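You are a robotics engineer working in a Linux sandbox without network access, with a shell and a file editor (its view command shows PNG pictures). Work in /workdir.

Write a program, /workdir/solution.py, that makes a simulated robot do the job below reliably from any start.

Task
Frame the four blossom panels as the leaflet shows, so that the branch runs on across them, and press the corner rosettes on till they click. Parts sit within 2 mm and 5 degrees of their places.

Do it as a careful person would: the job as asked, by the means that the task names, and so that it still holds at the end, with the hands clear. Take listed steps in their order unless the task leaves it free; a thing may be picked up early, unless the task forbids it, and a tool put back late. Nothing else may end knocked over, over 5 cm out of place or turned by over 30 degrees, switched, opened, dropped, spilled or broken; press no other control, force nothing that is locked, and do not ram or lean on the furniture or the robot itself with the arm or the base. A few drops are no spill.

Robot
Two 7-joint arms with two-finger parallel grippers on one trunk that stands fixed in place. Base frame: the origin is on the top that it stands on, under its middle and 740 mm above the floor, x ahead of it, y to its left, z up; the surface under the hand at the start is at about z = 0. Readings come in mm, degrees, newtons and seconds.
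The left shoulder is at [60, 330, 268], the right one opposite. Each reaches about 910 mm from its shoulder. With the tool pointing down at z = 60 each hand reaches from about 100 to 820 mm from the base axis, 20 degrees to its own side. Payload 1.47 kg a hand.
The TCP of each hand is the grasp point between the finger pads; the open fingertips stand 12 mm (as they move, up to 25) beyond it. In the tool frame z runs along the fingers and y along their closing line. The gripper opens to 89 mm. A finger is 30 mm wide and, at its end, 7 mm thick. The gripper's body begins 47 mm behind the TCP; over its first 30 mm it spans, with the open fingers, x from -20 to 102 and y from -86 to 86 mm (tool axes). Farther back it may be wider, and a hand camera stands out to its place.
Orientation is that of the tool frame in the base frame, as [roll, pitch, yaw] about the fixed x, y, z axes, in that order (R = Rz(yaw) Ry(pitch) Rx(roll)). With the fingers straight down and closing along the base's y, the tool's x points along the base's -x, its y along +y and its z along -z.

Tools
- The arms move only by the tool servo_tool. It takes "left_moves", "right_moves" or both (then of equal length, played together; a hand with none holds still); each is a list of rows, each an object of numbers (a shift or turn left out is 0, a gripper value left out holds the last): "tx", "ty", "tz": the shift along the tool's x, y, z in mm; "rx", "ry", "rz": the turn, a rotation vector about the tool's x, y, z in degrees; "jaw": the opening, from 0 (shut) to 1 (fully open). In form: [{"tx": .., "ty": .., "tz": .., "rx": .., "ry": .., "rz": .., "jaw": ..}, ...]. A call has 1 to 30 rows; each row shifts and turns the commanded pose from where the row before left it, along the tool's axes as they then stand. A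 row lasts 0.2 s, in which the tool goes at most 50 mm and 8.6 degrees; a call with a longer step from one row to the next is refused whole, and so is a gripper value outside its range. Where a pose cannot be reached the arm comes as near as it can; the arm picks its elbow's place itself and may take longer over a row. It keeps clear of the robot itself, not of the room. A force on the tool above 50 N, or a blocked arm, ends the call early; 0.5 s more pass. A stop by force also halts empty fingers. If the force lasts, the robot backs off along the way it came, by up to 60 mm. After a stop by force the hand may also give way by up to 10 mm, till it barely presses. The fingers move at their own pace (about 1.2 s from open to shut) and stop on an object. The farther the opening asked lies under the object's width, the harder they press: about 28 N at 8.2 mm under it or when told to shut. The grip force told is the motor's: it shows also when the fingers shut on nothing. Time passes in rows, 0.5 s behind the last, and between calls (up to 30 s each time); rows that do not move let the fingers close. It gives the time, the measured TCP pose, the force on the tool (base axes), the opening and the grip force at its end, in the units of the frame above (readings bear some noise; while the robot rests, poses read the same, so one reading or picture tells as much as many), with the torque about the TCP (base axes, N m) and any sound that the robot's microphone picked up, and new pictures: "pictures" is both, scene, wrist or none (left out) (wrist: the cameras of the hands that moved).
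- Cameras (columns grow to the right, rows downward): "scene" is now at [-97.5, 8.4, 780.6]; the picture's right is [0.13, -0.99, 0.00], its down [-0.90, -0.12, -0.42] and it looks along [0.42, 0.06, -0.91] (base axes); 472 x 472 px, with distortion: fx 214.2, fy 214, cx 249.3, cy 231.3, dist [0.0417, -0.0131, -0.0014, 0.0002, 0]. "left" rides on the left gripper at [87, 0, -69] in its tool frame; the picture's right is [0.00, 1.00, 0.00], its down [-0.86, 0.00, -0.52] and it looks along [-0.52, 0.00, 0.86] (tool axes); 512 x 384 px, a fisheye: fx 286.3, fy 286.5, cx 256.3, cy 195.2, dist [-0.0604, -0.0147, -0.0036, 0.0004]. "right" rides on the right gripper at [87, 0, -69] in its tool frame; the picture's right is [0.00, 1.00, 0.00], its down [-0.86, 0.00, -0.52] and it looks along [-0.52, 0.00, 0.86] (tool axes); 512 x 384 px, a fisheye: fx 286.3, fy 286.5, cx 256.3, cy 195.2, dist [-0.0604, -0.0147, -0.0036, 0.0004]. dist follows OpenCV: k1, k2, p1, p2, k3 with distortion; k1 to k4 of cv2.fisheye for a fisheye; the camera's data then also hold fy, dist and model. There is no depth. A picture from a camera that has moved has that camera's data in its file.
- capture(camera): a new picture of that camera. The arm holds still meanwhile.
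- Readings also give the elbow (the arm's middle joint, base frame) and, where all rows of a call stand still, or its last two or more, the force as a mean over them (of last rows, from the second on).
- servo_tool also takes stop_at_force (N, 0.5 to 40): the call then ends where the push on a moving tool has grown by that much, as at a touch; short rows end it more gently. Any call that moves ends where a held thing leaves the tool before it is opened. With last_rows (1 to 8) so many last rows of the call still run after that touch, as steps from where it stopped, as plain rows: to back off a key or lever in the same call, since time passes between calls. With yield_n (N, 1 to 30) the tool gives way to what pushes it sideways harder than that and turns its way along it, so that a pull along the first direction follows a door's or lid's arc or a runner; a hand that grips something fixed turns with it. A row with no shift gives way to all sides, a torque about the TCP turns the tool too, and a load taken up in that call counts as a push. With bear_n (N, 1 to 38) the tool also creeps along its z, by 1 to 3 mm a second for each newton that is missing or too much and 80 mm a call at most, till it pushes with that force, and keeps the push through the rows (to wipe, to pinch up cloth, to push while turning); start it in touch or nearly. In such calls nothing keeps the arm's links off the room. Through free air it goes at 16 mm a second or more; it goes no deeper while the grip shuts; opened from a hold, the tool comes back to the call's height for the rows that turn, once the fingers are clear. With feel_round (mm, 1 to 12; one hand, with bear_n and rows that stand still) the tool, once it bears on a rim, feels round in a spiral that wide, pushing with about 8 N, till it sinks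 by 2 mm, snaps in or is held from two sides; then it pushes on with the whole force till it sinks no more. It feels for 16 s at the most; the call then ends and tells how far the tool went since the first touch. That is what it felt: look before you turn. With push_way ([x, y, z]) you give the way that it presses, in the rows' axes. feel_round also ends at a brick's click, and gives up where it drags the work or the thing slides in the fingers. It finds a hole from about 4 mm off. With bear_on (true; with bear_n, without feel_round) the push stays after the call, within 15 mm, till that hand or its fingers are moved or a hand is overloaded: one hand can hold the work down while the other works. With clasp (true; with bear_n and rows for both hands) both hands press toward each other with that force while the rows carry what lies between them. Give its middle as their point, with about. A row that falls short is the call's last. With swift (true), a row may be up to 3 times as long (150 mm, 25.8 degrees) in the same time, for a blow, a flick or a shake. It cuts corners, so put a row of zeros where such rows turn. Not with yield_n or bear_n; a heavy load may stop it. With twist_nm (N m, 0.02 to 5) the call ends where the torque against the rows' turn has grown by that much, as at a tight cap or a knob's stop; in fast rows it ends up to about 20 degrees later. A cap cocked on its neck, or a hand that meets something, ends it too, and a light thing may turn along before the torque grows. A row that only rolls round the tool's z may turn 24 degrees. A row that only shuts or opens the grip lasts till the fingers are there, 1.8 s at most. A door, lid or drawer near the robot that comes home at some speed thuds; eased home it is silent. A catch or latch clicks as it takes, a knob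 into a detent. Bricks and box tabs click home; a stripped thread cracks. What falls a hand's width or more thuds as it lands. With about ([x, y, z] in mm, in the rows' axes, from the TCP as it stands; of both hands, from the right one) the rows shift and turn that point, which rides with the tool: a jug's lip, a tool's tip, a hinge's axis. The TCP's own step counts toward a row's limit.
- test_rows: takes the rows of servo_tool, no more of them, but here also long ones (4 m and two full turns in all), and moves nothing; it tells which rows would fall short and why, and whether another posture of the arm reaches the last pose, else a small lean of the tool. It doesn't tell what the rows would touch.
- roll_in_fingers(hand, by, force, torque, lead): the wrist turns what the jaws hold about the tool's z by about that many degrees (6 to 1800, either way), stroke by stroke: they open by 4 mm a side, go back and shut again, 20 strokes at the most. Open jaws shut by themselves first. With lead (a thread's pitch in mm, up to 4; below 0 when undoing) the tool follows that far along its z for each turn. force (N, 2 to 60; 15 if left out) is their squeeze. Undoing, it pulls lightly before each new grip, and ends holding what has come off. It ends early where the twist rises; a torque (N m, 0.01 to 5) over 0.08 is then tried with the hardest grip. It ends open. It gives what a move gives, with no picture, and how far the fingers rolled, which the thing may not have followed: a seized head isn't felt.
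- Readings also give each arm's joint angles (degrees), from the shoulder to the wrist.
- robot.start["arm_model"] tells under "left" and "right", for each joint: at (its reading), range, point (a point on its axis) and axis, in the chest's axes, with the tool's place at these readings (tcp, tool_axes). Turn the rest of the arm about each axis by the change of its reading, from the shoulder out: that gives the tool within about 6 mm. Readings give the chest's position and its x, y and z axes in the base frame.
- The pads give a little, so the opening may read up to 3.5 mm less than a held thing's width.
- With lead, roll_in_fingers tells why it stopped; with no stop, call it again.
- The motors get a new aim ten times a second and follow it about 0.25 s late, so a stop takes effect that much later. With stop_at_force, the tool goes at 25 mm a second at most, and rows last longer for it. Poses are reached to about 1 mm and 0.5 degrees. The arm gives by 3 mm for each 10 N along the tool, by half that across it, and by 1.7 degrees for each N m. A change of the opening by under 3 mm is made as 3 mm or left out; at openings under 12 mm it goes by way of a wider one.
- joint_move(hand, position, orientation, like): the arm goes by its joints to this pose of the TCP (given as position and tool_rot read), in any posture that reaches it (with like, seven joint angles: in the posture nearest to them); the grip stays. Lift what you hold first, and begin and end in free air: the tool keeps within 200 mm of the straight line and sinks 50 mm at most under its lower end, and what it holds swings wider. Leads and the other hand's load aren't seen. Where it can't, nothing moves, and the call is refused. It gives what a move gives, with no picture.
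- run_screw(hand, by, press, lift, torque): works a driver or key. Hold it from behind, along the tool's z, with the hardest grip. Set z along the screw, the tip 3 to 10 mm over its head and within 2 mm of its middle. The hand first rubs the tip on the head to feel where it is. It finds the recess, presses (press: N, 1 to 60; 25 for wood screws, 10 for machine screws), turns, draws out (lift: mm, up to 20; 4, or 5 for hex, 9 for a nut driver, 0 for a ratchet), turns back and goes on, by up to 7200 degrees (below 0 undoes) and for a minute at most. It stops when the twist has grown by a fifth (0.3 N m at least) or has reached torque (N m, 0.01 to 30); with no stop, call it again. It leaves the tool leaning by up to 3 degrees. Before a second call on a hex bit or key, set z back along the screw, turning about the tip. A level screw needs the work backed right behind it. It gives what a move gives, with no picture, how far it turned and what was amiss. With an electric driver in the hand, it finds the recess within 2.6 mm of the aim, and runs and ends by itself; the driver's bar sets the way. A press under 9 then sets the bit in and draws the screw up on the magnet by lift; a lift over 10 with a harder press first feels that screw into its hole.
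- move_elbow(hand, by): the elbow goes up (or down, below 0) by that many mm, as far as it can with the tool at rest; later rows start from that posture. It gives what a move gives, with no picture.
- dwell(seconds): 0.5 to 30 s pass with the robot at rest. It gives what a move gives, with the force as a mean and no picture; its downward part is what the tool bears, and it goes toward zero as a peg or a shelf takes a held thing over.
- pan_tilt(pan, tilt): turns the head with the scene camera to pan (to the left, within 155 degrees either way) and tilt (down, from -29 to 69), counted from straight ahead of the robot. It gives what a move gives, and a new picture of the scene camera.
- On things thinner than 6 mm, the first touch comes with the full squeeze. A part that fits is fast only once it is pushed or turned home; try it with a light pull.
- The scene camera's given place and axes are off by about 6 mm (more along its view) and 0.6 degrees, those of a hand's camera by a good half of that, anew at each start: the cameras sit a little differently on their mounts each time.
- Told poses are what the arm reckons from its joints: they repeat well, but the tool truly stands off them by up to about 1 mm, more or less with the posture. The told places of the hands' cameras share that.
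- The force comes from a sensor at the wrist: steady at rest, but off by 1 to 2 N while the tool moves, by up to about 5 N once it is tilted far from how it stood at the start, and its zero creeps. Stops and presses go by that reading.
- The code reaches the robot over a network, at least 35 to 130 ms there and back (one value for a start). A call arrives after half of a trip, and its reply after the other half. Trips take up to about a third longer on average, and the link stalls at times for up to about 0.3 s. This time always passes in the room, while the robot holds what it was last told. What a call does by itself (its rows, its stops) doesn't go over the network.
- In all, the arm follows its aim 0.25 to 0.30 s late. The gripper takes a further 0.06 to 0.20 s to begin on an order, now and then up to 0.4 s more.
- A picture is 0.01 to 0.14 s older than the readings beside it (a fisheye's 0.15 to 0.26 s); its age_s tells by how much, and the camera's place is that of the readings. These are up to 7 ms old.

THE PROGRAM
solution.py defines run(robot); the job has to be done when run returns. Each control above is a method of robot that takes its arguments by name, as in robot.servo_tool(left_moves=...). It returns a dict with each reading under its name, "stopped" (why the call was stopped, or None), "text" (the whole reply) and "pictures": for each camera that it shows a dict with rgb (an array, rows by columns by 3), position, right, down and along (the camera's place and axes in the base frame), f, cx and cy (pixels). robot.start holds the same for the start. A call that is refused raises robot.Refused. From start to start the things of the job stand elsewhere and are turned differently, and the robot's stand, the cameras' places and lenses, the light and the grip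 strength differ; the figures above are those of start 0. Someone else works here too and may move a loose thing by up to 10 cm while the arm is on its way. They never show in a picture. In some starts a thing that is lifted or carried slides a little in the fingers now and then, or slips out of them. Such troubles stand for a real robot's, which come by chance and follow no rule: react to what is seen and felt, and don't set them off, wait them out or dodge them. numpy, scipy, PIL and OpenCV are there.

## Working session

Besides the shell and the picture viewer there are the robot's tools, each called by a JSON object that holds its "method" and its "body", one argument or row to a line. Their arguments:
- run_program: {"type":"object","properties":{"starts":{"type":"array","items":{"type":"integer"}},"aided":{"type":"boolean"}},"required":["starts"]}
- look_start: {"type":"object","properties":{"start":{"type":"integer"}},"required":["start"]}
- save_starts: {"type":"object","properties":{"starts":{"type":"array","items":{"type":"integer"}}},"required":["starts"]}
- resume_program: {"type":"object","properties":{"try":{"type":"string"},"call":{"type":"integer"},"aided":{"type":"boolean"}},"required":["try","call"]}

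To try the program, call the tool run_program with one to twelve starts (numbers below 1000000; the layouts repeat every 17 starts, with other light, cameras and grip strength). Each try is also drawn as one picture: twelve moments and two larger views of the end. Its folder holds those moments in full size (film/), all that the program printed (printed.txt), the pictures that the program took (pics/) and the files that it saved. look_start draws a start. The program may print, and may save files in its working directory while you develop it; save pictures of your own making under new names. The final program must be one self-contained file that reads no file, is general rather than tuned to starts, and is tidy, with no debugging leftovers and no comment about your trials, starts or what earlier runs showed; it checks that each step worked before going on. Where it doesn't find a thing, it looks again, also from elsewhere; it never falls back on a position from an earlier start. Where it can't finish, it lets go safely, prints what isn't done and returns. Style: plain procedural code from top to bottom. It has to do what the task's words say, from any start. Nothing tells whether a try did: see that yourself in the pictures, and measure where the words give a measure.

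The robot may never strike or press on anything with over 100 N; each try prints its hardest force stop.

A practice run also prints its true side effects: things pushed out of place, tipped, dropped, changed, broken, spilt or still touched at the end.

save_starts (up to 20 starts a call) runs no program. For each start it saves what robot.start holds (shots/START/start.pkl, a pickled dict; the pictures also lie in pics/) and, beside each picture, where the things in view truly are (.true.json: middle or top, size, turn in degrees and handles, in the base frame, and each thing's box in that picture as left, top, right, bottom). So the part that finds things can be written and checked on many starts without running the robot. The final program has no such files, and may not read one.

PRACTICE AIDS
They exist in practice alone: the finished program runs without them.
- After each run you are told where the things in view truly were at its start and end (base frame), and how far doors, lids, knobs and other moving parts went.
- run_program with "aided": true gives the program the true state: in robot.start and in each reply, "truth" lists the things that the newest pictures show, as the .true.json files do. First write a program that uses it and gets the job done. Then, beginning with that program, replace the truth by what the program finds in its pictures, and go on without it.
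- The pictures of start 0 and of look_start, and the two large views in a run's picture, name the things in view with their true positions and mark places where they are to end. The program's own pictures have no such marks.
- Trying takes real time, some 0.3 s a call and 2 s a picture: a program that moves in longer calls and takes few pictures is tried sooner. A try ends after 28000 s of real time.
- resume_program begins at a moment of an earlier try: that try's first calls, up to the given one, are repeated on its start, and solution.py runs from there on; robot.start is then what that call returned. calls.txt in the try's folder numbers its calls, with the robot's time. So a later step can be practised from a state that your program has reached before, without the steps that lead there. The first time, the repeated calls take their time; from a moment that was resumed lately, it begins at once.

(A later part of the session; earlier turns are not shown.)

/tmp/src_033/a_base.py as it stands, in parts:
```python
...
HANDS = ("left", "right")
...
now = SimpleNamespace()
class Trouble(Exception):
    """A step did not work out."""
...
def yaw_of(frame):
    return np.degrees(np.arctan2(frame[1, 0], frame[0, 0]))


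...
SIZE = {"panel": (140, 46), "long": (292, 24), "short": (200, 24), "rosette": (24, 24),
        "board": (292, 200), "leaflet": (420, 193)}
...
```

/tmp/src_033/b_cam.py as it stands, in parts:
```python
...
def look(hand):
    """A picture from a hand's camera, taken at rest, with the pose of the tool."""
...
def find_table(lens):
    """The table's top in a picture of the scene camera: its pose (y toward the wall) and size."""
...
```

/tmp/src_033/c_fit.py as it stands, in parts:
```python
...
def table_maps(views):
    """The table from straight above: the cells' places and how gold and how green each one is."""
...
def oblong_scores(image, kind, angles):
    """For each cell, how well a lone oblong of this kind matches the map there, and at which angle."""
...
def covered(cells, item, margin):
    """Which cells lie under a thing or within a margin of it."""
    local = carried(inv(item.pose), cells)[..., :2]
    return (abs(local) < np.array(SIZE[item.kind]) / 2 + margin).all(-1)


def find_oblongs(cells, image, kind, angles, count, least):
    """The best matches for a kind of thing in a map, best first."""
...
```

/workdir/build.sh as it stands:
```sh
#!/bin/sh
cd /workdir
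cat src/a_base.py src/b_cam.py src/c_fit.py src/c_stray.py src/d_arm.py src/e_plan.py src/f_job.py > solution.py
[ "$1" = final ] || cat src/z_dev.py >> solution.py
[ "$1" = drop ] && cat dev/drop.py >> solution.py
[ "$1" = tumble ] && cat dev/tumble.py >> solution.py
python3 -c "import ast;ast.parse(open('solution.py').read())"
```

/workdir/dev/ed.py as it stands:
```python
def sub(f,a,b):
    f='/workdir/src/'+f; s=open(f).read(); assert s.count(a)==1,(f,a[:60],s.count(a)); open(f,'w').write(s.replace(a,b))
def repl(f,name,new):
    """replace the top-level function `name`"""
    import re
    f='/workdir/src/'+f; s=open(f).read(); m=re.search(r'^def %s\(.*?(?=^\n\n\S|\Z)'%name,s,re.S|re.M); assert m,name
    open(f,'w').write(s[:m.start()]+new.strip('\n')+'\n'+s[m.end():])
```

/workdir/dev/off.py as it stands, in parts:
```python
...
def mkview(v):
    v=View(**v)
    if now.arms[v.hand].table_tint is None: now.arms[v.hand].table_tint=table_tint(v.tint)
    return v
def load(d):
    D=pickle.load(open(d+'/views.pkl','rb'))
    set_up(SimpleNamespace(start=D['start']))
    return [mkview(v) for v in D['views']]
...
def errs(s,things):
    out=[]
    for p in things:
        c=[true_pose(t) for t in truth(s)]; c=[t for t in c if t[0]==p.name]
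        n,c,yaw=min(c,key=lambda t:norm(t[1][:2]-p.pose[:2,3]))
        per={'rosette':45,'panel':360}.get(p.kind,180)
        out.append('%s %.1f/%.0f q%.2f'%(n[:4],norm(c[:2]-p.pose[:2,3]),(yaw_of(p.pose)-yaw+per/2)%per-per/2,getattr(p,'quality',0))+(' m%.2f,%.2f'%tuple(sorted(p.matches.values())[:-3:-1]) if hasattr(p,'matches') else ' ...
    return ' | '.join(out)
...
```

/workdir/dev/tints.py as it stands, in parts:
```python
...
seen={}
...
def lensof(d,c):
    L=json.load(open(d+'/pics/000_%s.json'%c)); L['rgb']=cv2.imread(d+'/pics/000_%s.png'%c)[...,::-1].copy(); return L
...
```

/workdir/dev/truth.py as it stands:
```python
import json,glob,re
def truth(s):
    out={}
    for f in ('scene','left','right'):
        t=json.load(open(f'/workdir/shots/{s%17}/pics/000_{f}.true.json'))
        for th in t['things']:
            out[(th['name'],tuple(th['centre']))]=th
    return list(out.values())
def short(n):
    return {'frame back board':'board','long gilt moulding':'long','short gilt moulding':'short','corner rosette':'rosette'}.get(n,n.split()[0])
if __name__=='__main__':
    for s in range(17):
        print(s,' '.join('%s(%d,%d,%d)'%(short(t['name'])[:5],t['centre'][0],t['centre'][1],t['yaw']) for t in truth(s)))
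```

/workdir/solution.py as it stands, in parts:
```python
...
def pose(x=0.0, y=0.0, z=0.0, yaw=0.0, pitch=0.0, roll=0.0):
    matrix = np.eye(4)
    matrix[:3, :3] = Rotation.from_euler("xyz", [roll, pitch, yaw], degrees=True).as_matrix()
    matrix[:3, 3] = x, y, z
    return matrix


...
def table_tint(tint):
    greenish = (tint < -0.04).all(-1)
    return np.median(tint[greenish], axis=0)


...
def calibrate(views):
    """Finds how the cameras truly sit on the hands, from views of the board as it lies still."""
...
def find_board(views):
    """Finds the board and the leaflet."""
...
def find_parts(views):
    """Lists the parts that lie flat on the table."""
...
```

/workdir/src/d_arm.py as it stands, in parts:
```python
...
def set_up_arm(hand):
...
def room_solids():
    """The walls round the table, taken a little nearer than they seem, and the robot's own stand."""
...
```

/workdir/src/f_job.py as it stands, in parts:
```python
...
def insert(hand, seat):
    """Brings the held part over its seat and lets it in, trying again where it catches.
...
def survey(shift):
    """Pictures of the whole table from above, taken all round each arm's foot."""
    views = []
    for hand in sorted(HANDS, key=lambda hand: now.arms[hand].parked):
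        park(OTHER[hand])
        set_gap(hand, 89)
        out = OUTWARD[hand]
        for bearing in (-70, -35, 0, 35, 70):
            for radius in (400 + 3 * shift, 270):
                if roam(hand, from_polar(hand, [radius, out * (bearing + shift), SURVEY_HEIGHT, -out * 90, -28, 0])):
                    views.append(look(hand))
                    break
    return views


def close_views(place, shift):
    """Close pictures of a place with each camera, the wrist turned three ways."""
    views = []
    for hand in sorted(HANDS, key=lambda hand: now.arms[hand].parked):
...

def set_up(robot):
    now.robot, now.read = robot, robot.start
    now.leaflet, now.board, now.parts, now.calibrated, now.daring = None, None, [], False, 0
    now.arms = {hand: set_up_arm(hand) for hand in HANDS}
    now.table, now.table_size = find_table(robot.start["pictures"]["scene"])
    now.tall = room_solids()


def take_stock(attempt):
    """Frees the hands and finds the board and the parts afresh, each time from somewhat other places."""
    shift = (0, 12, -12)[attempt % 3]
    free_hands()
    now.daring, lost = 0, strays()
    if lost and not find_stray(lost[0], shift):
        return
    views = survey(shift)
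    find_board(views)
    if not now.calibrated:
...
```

```bash
cd /workdir && export PYTHONPATH=dev:$PYTHONPATH && sed -i "s#'src/#'#" /tmp/e1.py && python3 /tmp/e1.py && ./build.sh && cat > dev/t20.py <<'E'
from tints import *
sys.path.insert(0,'/tmp'); import old_solution as O
from multiprocessing import Pool
def one(s):
    L=lensof(seen[s],'scene'); T,sz=find_table(L)
    try: T0,sz0=O.find_table(L)
    except Exception: T0,sz0=np.eye(4),(0,0)
    f=lambda T,sz:[*T[:2,3],yaw_of(T),*sz,(T[:2,3]@T[:2,1]+sz[1]/2)]
    return s,f(T,sz),f(T0,sz0)
if __name__=='__main__':
    R=Pool(4).map(one,sorted(seen))
    for l in range(17):
        A=np.array([r[1] for r in R if r[0]%17==l]); B=np.array([r[2] for r in R if r[0]%17==l]); ss=[r[0] for r in R if r[0]%17==l]
        print(l,len(A),np.median(A,0).round(),'dev new',abs(A-np.median(A,0)).max(0).round(),'old',abs(B-np.median(B,0)).max(0).round(),[s for s,a in zip(ss,A) if abs(a-np.median(A,0)).max()>45])
E
python3 dev/t20.py 2>&1 | grep -v -i -E "warn|return|ret ="
```

```text
0 16 [ 368.  102.  -90. 1302.  814.  774.] dev new [16. 14.  1. 27. 26. 24.] old [16. 14.  1. 27. 26. 24.] []
1 15 [ 315.  150.  -90. 1302.  815.  725.] dev new [15. 28.  1. 23. 18. 16.] old [15. 27.  1. 23. 18. 16.] []
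2 15 [ 365.  100.  -90. 1300.  820.  775.] dev new [10. 18.  1. 20. 16. 19.] old [10. 18.  1. 21. 20. 22.] []
3 16 [ 365.    1.  -90. 1308.  825.  779.] dev new [12. 16.  1. 28. 20. 19.] old [12. 16.  1. 28. 20. 19.] []
4 16 [ 362.  -97.  -90. 1291.  811.  770.] dev new [15. 20.  1. 24. 18. 25.] old [15. 20.  1. 24. 17. 25.] []
5 16 [ 368.  102.  -90. 1306.  823.  780.] dev new [23. 21.  1. 41. 33. 40.] old [23. 21.  1. 41. 33. 40.] []
6 15 [ 362.  201.  -90. 1306.  816.  774.] dev new [15. 22.  1. 31. 25. 29.] old [17. 22.  1. 26. 25. 29.] []
7 18 [ 365.  -96.  -90. 1295.  814.  773.] dev new [15. 20.  1. 30. 25. 26.] old [15. 20.  1. 30. 25. 26.] []
8 16 [ 315.    1.  -90. 1300.  821.  725.] dev new [27. 16.  1. 40. 24. 40.] old [26. 18.  1. 40. 24. 38.] []
9 14 [ 312.  255.  -90. 1310.  820.  720.] dev new [19. 15.  1. 29. 21. 26.] old [21. 15.  1. 29. 21. 26.] []
10 14 [ 399.  173. -135. 1301.  818.  572.] dev new [19. 25.  1. 25. 16. 30.] old [19. 27.  1. 23. 16. 30.] []
11 15 [ 314.  -48.  -90. 1300.  820.  723.] dev new [10. 20.  1. 25. 15. 15.] old [10. 20.  1. 25. 15. 15.] []
12 15 [ 359.  105.  -90. 1300.  815.  762.] dev new [19. 22.  1. 35. 20. 33.] old [19. 22.  1. 35. 20. 33.] []
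13 14 [ 316.   -1.  -90. 1302.  823.  728.] dev new [24. 17.  1. 28. 28. 35.] old [24. 17.  1. 28. 28. 38.] []
14 14 [ 405.  174. -135. 1310.  824.  575.] dev new [24. 17.  1. 28. 14. 15.] old [ 405.  172.   45. 1306.  824.  575.] []
15 14 [ 363.    5.  -90. 1295.  815.  770.] dev new [35. 20.  1. 35. 20. 45.] old [35. 20.  1. 35. 20. 45.] []
16 14 [ 362.    2.  -90. 1300.  817.  771.] dev new [17. 13.  2. 30. 23. 29.] old [17. 13.  2. 30. 23. 29.] []
```

```bash
cd /workdir && export PYTHONPATH=dev:$PYTHONPATH && cat > /tmp/e2.py <<'E'
from ed import *
repl('f_job.py','set_up','''def set_up(robot):
    now.robot, now.read = robot, robot.start
    now.leaflet, now.board, now.parts, now.calibrated, now.daring = None, None, [], False, 0
    now.arms = {hand: set_up_arm(hand) for hand in HANDS}


def find_room():
    """Finds the table and with it the walls, turning the head if need be. Tells whether it did."""
    for pan in (None, 20, -20):
        if pan is not None:
            now.read = now.robot.pan_tilt(pan=pan, tilt=60)
        now.table, now.table_size = find_table(now.read["pictures"]["scene"])
        if min(now.table_size) > 2 * SIZE["board"][0]:
            now.tall = room_solids()
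            return True
    return False
''')
sub('f_job.py','''    set_up(robot)
    troubles, known''','''    set_up(robot)
    if not find_room():
        print("Not done: the table is not to be seen, so nothing was touched.")
        return
    troubles, known''')
sub('f_job.py','''                    views.append(look(hand))
                    break
    return views


def close_views''','''                    views.append(look(hand))
                    break
    if not views:
        raise Trouble("no way to look at the table")
    return views


def close_views''')
E
python3 /tmp/e2.py && ./build.sh && grep -n "set_up(" dev/*.py | head -20; python3 - <<'E'
import cv2,numpy as np
a=cv2.imread('runs/036_start184/pics/000_scene.png')[...,::-1]
import glob
b=cv2.imread(glob.glob('shots/14/pics/000_scene.png')[0])[...,::-1]
cv2.imwrite('dev/a.png',cv2.resize(np.hstack([a[130:330,140:350],b[130:330,140:350]]),None,fx=3,fy=3,interpolation=cv2.INTER_NEAREST)[...,::-1])
for p in [(262,248),(283,266),(205,283),(205,177),(195,222),(170,215),(230,330),(60,70)]: print(p,a[p[1],p[0]])
E
```

```text
dev/flip.py:6:    set_up(robot); h = 'right'; arm = now.arms[h]
dev/loc.py:4:    D=pickle.load(open(f,'rb')); set_up(SimpleNamespace(start=D['start']))
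dev/off.py:16:    set_up(SimpleNamespace(start=D['start']))
dev/prev.py:1373:def set_up(robot):
dev/prev.py:1393:    set_up(robot)
dev/sim.py:40:    st=jit(s); R=Fake(st); R.closing=0; set_up(R)
(262, 248) [139  75  27]
(283, 266) [143  65  18]
(205, 283) [170  94  60]
(205, 177) [116  55  15]
(195, 222) [192  99  51]
(170, 215) [64 35 21]
(230, 330) [117  95  55]
(60, 70) [187 114  79]
```

View /workdir/dev/a.png

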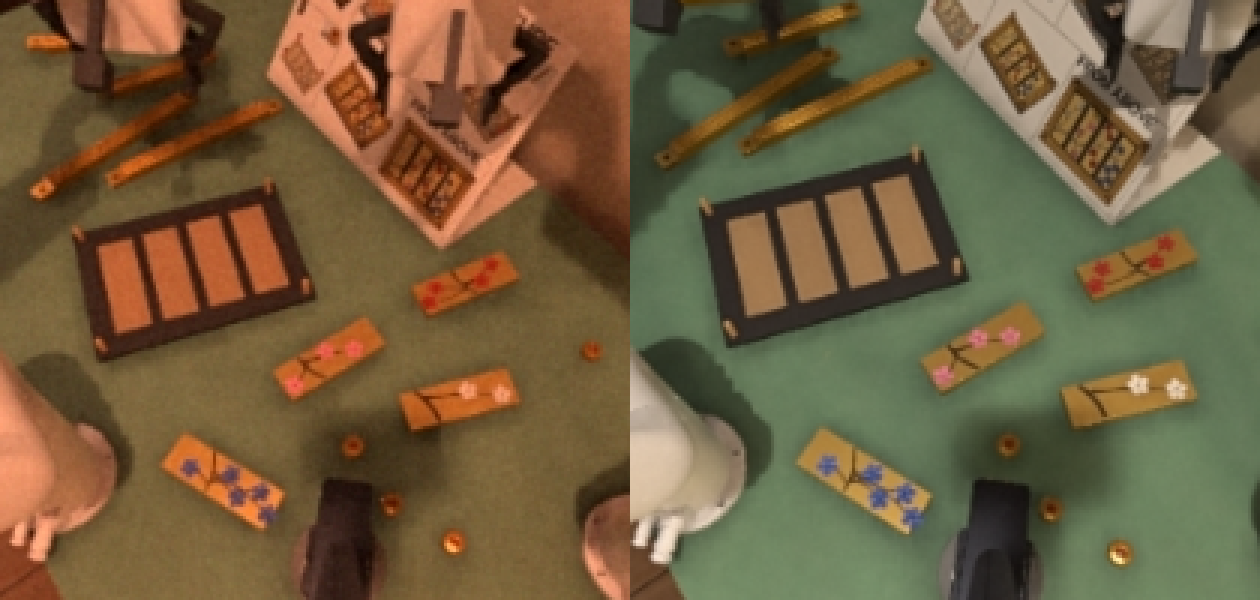

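```bash
cd /workdir && export PYTHONPATH=dev:$PYTHONPATH && sed -i "s/^    set_up(SimpleNamespace(start=D\['start'\]))/    set_up(SimpleNamespace(start=D['start'])); find_room()/; /if now.arms\[v.hand\].table_tint is None/d" dev/off.py && sed -i "s/set_up(R)/set_up(R); find_room()/" dev/sim.py && cat > dev/t21.py <<'E'
from off import *
from multiprocessing import Pool
import solution as S
def one(a):
    d,g=a
    D=pickle.load(open(d+'/views.pkl','rb'))
    def cast(L):
        L=dict(L); L['rgb']=np.clip(L['rgb']*np.array(g),0,255).astype(np.uint8); return L
    st=dict(D['start']); st['pictures']={k:cast(v) for k,v in st['pictures'].items()}
    set_up(SimpleNamespace(start=st)); find_room()
    V=[]
    for v in D['views']:
        if v['state']['parts']: break
        v=dict(v); v['lens']=cast(v['lens']); V.append(mkview(v))
    sv=[v for v in V if v.state['board'] is None]
    try:
        find_board(sv); calibrate(V); find_parts(sv)
    except Trouble as t: return d,g,str(t)
    s=int(d.split('start')[1])%17
    e=errs(s,now.parts); worst=max(float(x.split()[1].split('/')[0]) for x in e.split('|')) if now.parts else 0
    return d,g,len(now.parts),worst,sorted(p.name for p in now.parts if p.kind=='panel'),[now.arms[h].table_tint.round(2).tolist() for h in HANDS], now.board.pose[:2,3].round(1)
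if __name__=='__main__':
    ds=[d for d in sorted(glob.glob('runs/03[56]_start*')) if not d.endswith('184')][:8]
    for r in Pool(4).map(one,[(d,g) for d in ds for g in ((1,1,1),(1.3,.86,.67),(.67,.9,1.3))]): print(*r)
E
time python3 dev/t21.py
```

```text
runs/035_start179 (1, 1, 1) 12 2.2 ['blue', 'pink', 'red', 'white'] [[-0.15, -0.25], [-0.25, -0.25]] [336.3 271.9]
runs/035_start179 (1.3, 0.86, 0.67) 12 2.7 ['blue', 'pink', 'red', 'white'] [[0.25, -0.48], [0.14, -0.48]] [336.3 271.9]
runs/035_start179 (0.67, 0.9, 1.3) 12 1.4 ['blue', 'pink', 'red', 'white'] [[-0.44, 0.1], [-0.53, 0.1]] [336.4 271.9]
runs/035_start180 (1, 1, 1) 12 1.4 ['blue', 'pink', 'red', 'white'] [[-0.23, -0.25], [-0.21, -0.26]] [449.4 140.1]
runs/035_start180 (1.3, 0.86, 0.67) the leaflet is not to be seen
runs/035_start180 (0.67, 0.9, 1.3) 12 1.5 ['blue', 'pink', 'red', 'white'] [[-0.5, 0.1], [-0.49, 0.09]] [449.4 140.1]
runs/035_start182 (1, 1, 1) 12 2.0 ['blue', 'pink', 'red', 'white'] [[-0.24, -0.26], [-0.21, -0.28]] [266.1  99. ]
runs/035_start182 (1.3, 0.86, 0.67) 12 1.9 ['blue', 'pink', 'red', 'white'] [[0.14, -0.49], [0.18, -0.52]] [266.1  99. ]
runs/035_start182 (0.67, 0.9, 1.3) 12 1.9 ['blue', 'pink', 'red', 'white'] [[-0.52, 0.09], [-0.48, 0.06]] [266.1  99. ]
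runs/035_start185 (1, 1, 1) 12 1.4 ['blue', 'pink', 'red', 'white'] [[-0.18, -0.28], [-0.18, -0.27]] [340.9  -5.2]
runs/035_start185 (1.3, 0.86, 0.67) 12 1.9 ['blue', 'pink', 'red', 'white'] [[0.21, -0.51], [0.21, -0.51]] [340.9  -5.1]
runs/035_start185 (0.67, 0.9, 1.3) 12 1.8 ['blue', 'pink', 'red', 'white'] [[-0.46, 0.07], [-0.46, 0.08]] [340.8  -5.1]
runs/036_start181 (1, 1, 1) 12 2.1 ['blue', 'pink', 'red', 'white'] [[-0.22, -0.24], [-0.23, -0.27]] [330. -33.]
runs/036_start181 (1.3, 0.86, 0.67) 12 2.2 ['blue', 'pink', 'red', 'white'] [[0.16, -0.47], [0.16, -0.5]] [330. -33.]
runs/036_start181 (0.67, 0.9, 1.3) 12 1.9 ['blue', 'pink', 'red', 'white'] [[-0.49, 0.1], [-0.5, 0.08]] [330. -33.]
runs/036_start183 (1, 1, 1) 12 0.8 ['blue', 'pink', 'red', 'white'] [[-0.17, -0.29], [-0.14, -0.33]] [367.   66.3]
runs/036_start183 (1.3, 0.86, 0.67) 12 1.3 ['blue', 'pink', 'red', 'white'] [[0.22, -0.51], [0.25, -0.56]] [367.   66.3]
runs/036_start183 (0.67, 0.9, 1.3) 12 1.0 ['blue', 'pink', 'red', 'white'] [[-0.44, 0.06], [-0.41, 0.01]] [367.   66.3]
runs/036_start186 (1, 1, 1) 12 2.6 ['blue', 'pink', 'red', 'white'] [[-0.21, -0.34], [-0.24, -0.29]] [276.2  19.3]
runs/036_start186 (1.3, 0.86, 0.67) 12 2.8 ['blue', 'pink', 'red', 'white'] [[0.18, -0.57], [0.15, -0.52]] [276.2  19.3]
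runs/036_start186 (0.67, 0.9, 1.3) 12 1.8 ['blue', 'pink', 'red', 'white'] [[-0.49, 0.01], [-0.51, 0.06]] [276.2  19.3]
runs/036_start187 (1, 1, 1) 12 1.2 ['blue', 'pink', 'red', 'white'] [[-0.21, -0.31], [-0.26, -0.29]] [265.7  77.9]
runs/036_start187 (1.3, 0.86, 0.67) 12 2.1 ['blue', 'pink', 'red', 'white'] [[0.19, -0.54], [0.13, -0.52]] [265.7  78. ]
runs/036_start187 (0.67, 0.9, 1.3) 12 1.1 ['blue', 'pink', 'red', 'white'] [[-0.48, 0.04], [-0.53, 0.06]] [265.7  77.9]
real	2m2.609s
user	3m59.246s
sys	0m1.648s
```

```bash
cd /workdir && export PYTHONPATH=dev:$PYTHONPATH && cat > dev/t22.py <<'E'
from off import *
from multiprocessing import Pool
import os
def one(d):
    try: D=pickle.load(open(d+'/views.pkl','rb'))
    except Exception as e: return None
    set_up(SimpleNamespace(start=D['start'])); find_room()
    sv=[]
    for v in D['views']:
        if v['state']['board'] is not None: break
        sv.append(mkview(v))
    if len(sv)<3: return None
    cells,gold,green=table_maps(sv)
    sb=oblong_scores(1-green,'board',range(0,180,2))[0].max()
    b=find_oblongs(cells,1-green,'board',range(0,180,2),1,.4)
    green[covered(cells,b[0],8)]=1
    sl=oblong_scores(1-green,'leaflet',range(-30,31))[0].max()
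    l=find_oblongs(cells,1-green,'leaflet',range(-30,31),1,.1)[0]
    s=int(d.split('start')[1])
    t=[t for t in truth(s%17) if 'leaflet' in t['name']]
    return s%17,d[5:],len(sv),round(sb,2),round(sl,2),round(norm(np.array(t[0]['centre'][:2])-l.pose[:2,3])) if t else None
if __name__=='__main__':
    ds=[d for d in sorted(glob.glob('runs/0[23]*_start*')) if os.path.exists(d+'/views.pkl')]
    print(len(ds))
    R=[r for r in Pool(4).map(one,ds) if r]
    for l in range(17): print(l,[r[2:] for r in R if r[0]==l])
E
time python3 dev/t22.py | sed 's/np.float[0-9]*//g'; nproc
```

```text
75
0 [(10, (0.85), (0.5), 4), (10, (0.88), (0.44), 13), (10, (0.81), (0.49), 3), (10, (0.79), (0.62), 5)]
1 [(10, (0.9), (0.66), 2), (10, (0.75), (0.48), 7), (10, (0.87), (0.67), 7), (10, (0.74), (0.63), 1), (10, (0.82), (0.66), 4)]
2 [(10, (0.91), (0.52), 3), (10, (0.9), (0.51), 3), (10, (0.81), (0.48), 3), (10, (0.83), (0.65), 4), (10, (0.83), (0.67), 4)]
3 [(10, (0.73), (0.66), 2), (10, (0.91), (0.65), 3), (10, (0.91), (0.65), 3), (10, (0.84), (0.56), 2)]
4 [(10, (0.82), (0.58), 3), (10, (0.86), (0.57), 5), (10, (0.83), (0.46), 8)]
5 [(10, (0.87), (0.67), 4), (10, (0.88), (0.67), 4), (10, (0.88), (0.67), 4), (10, (0.87), (0.67), 4), (10, (0.82), (0.6), 2), (10, (0.91), (0.55), 2)]
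6 [(10, (0.91), (0.66), 1), (10, (0.9), (0.64), 3), (10, (0.75), (0.67), 8)]
7 [(10, (0.85), (0.7), 4), (10, (0.84), (0.7), 4), (10, (0.85), (0.7), 4), (10, (0.85), (0.7), 4), (10, (0.82), (0.53), 4), (10, (0.92), (0.65), 4), (10, (0.86), (0.58), 1), (10, (0.89), (0.61), 1)]
8 [(10, (0.83), (0.49), 1), (10, (0.86), (0.49), 2), (10, (0.93), (0.51), 2), (10, (0.85), (0.61), 2)]
9 [(9, (0.8), (0.6), 2), (9, (0.8), (0.61), 2), (9, (0.79), (0.47), 9), (9, (0.87), (0.54), 2)]
10 [(7, (0.86), (0.47), 10), (7, (0.85), (0.49), 3), (8, (0.85), (0.48), 3)]
11 [(10, (0.81), (0.71), 1), (10, (0.81), (0.71), 1), (10, (0.79), (0.68), 4), (10, (0.85), (0.69), 5), (10, (0.84), (0.69), 5), (10, (0.9), (0.69), 3), (10, (0.9), (0.63), 4)]
12 [(10, (0.79), (0.64), 5), (10, (0.84), (0.49), 2), (10, (0.74), (0.57), 4)]
13 [(10, (0.88), (0.63), 2), (10, (0.81), (0.52), 5), (10, (0.75), (0.7), 1)]
14 [(7, (0.75), (0.45), 11), (7, (0.89), (0.49), 4), (7, (0.76), (0.43), 5)]
15 [(10, (0.89), (0.64), 5), (10, (0.87), (0.58), 2), (10, (0.85), (0.56), 6), (10, (0.81), (0.52), 6)]
16 [(10, (0.78), (0.46), 3), (10, (0.79), (0.5), 3), (10, (0.81), (0.52), 6), (10, (0.88), (0.51), 3)]
2
real	1m33.621s
user	2m57.403s
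sys	0m3.993s
```

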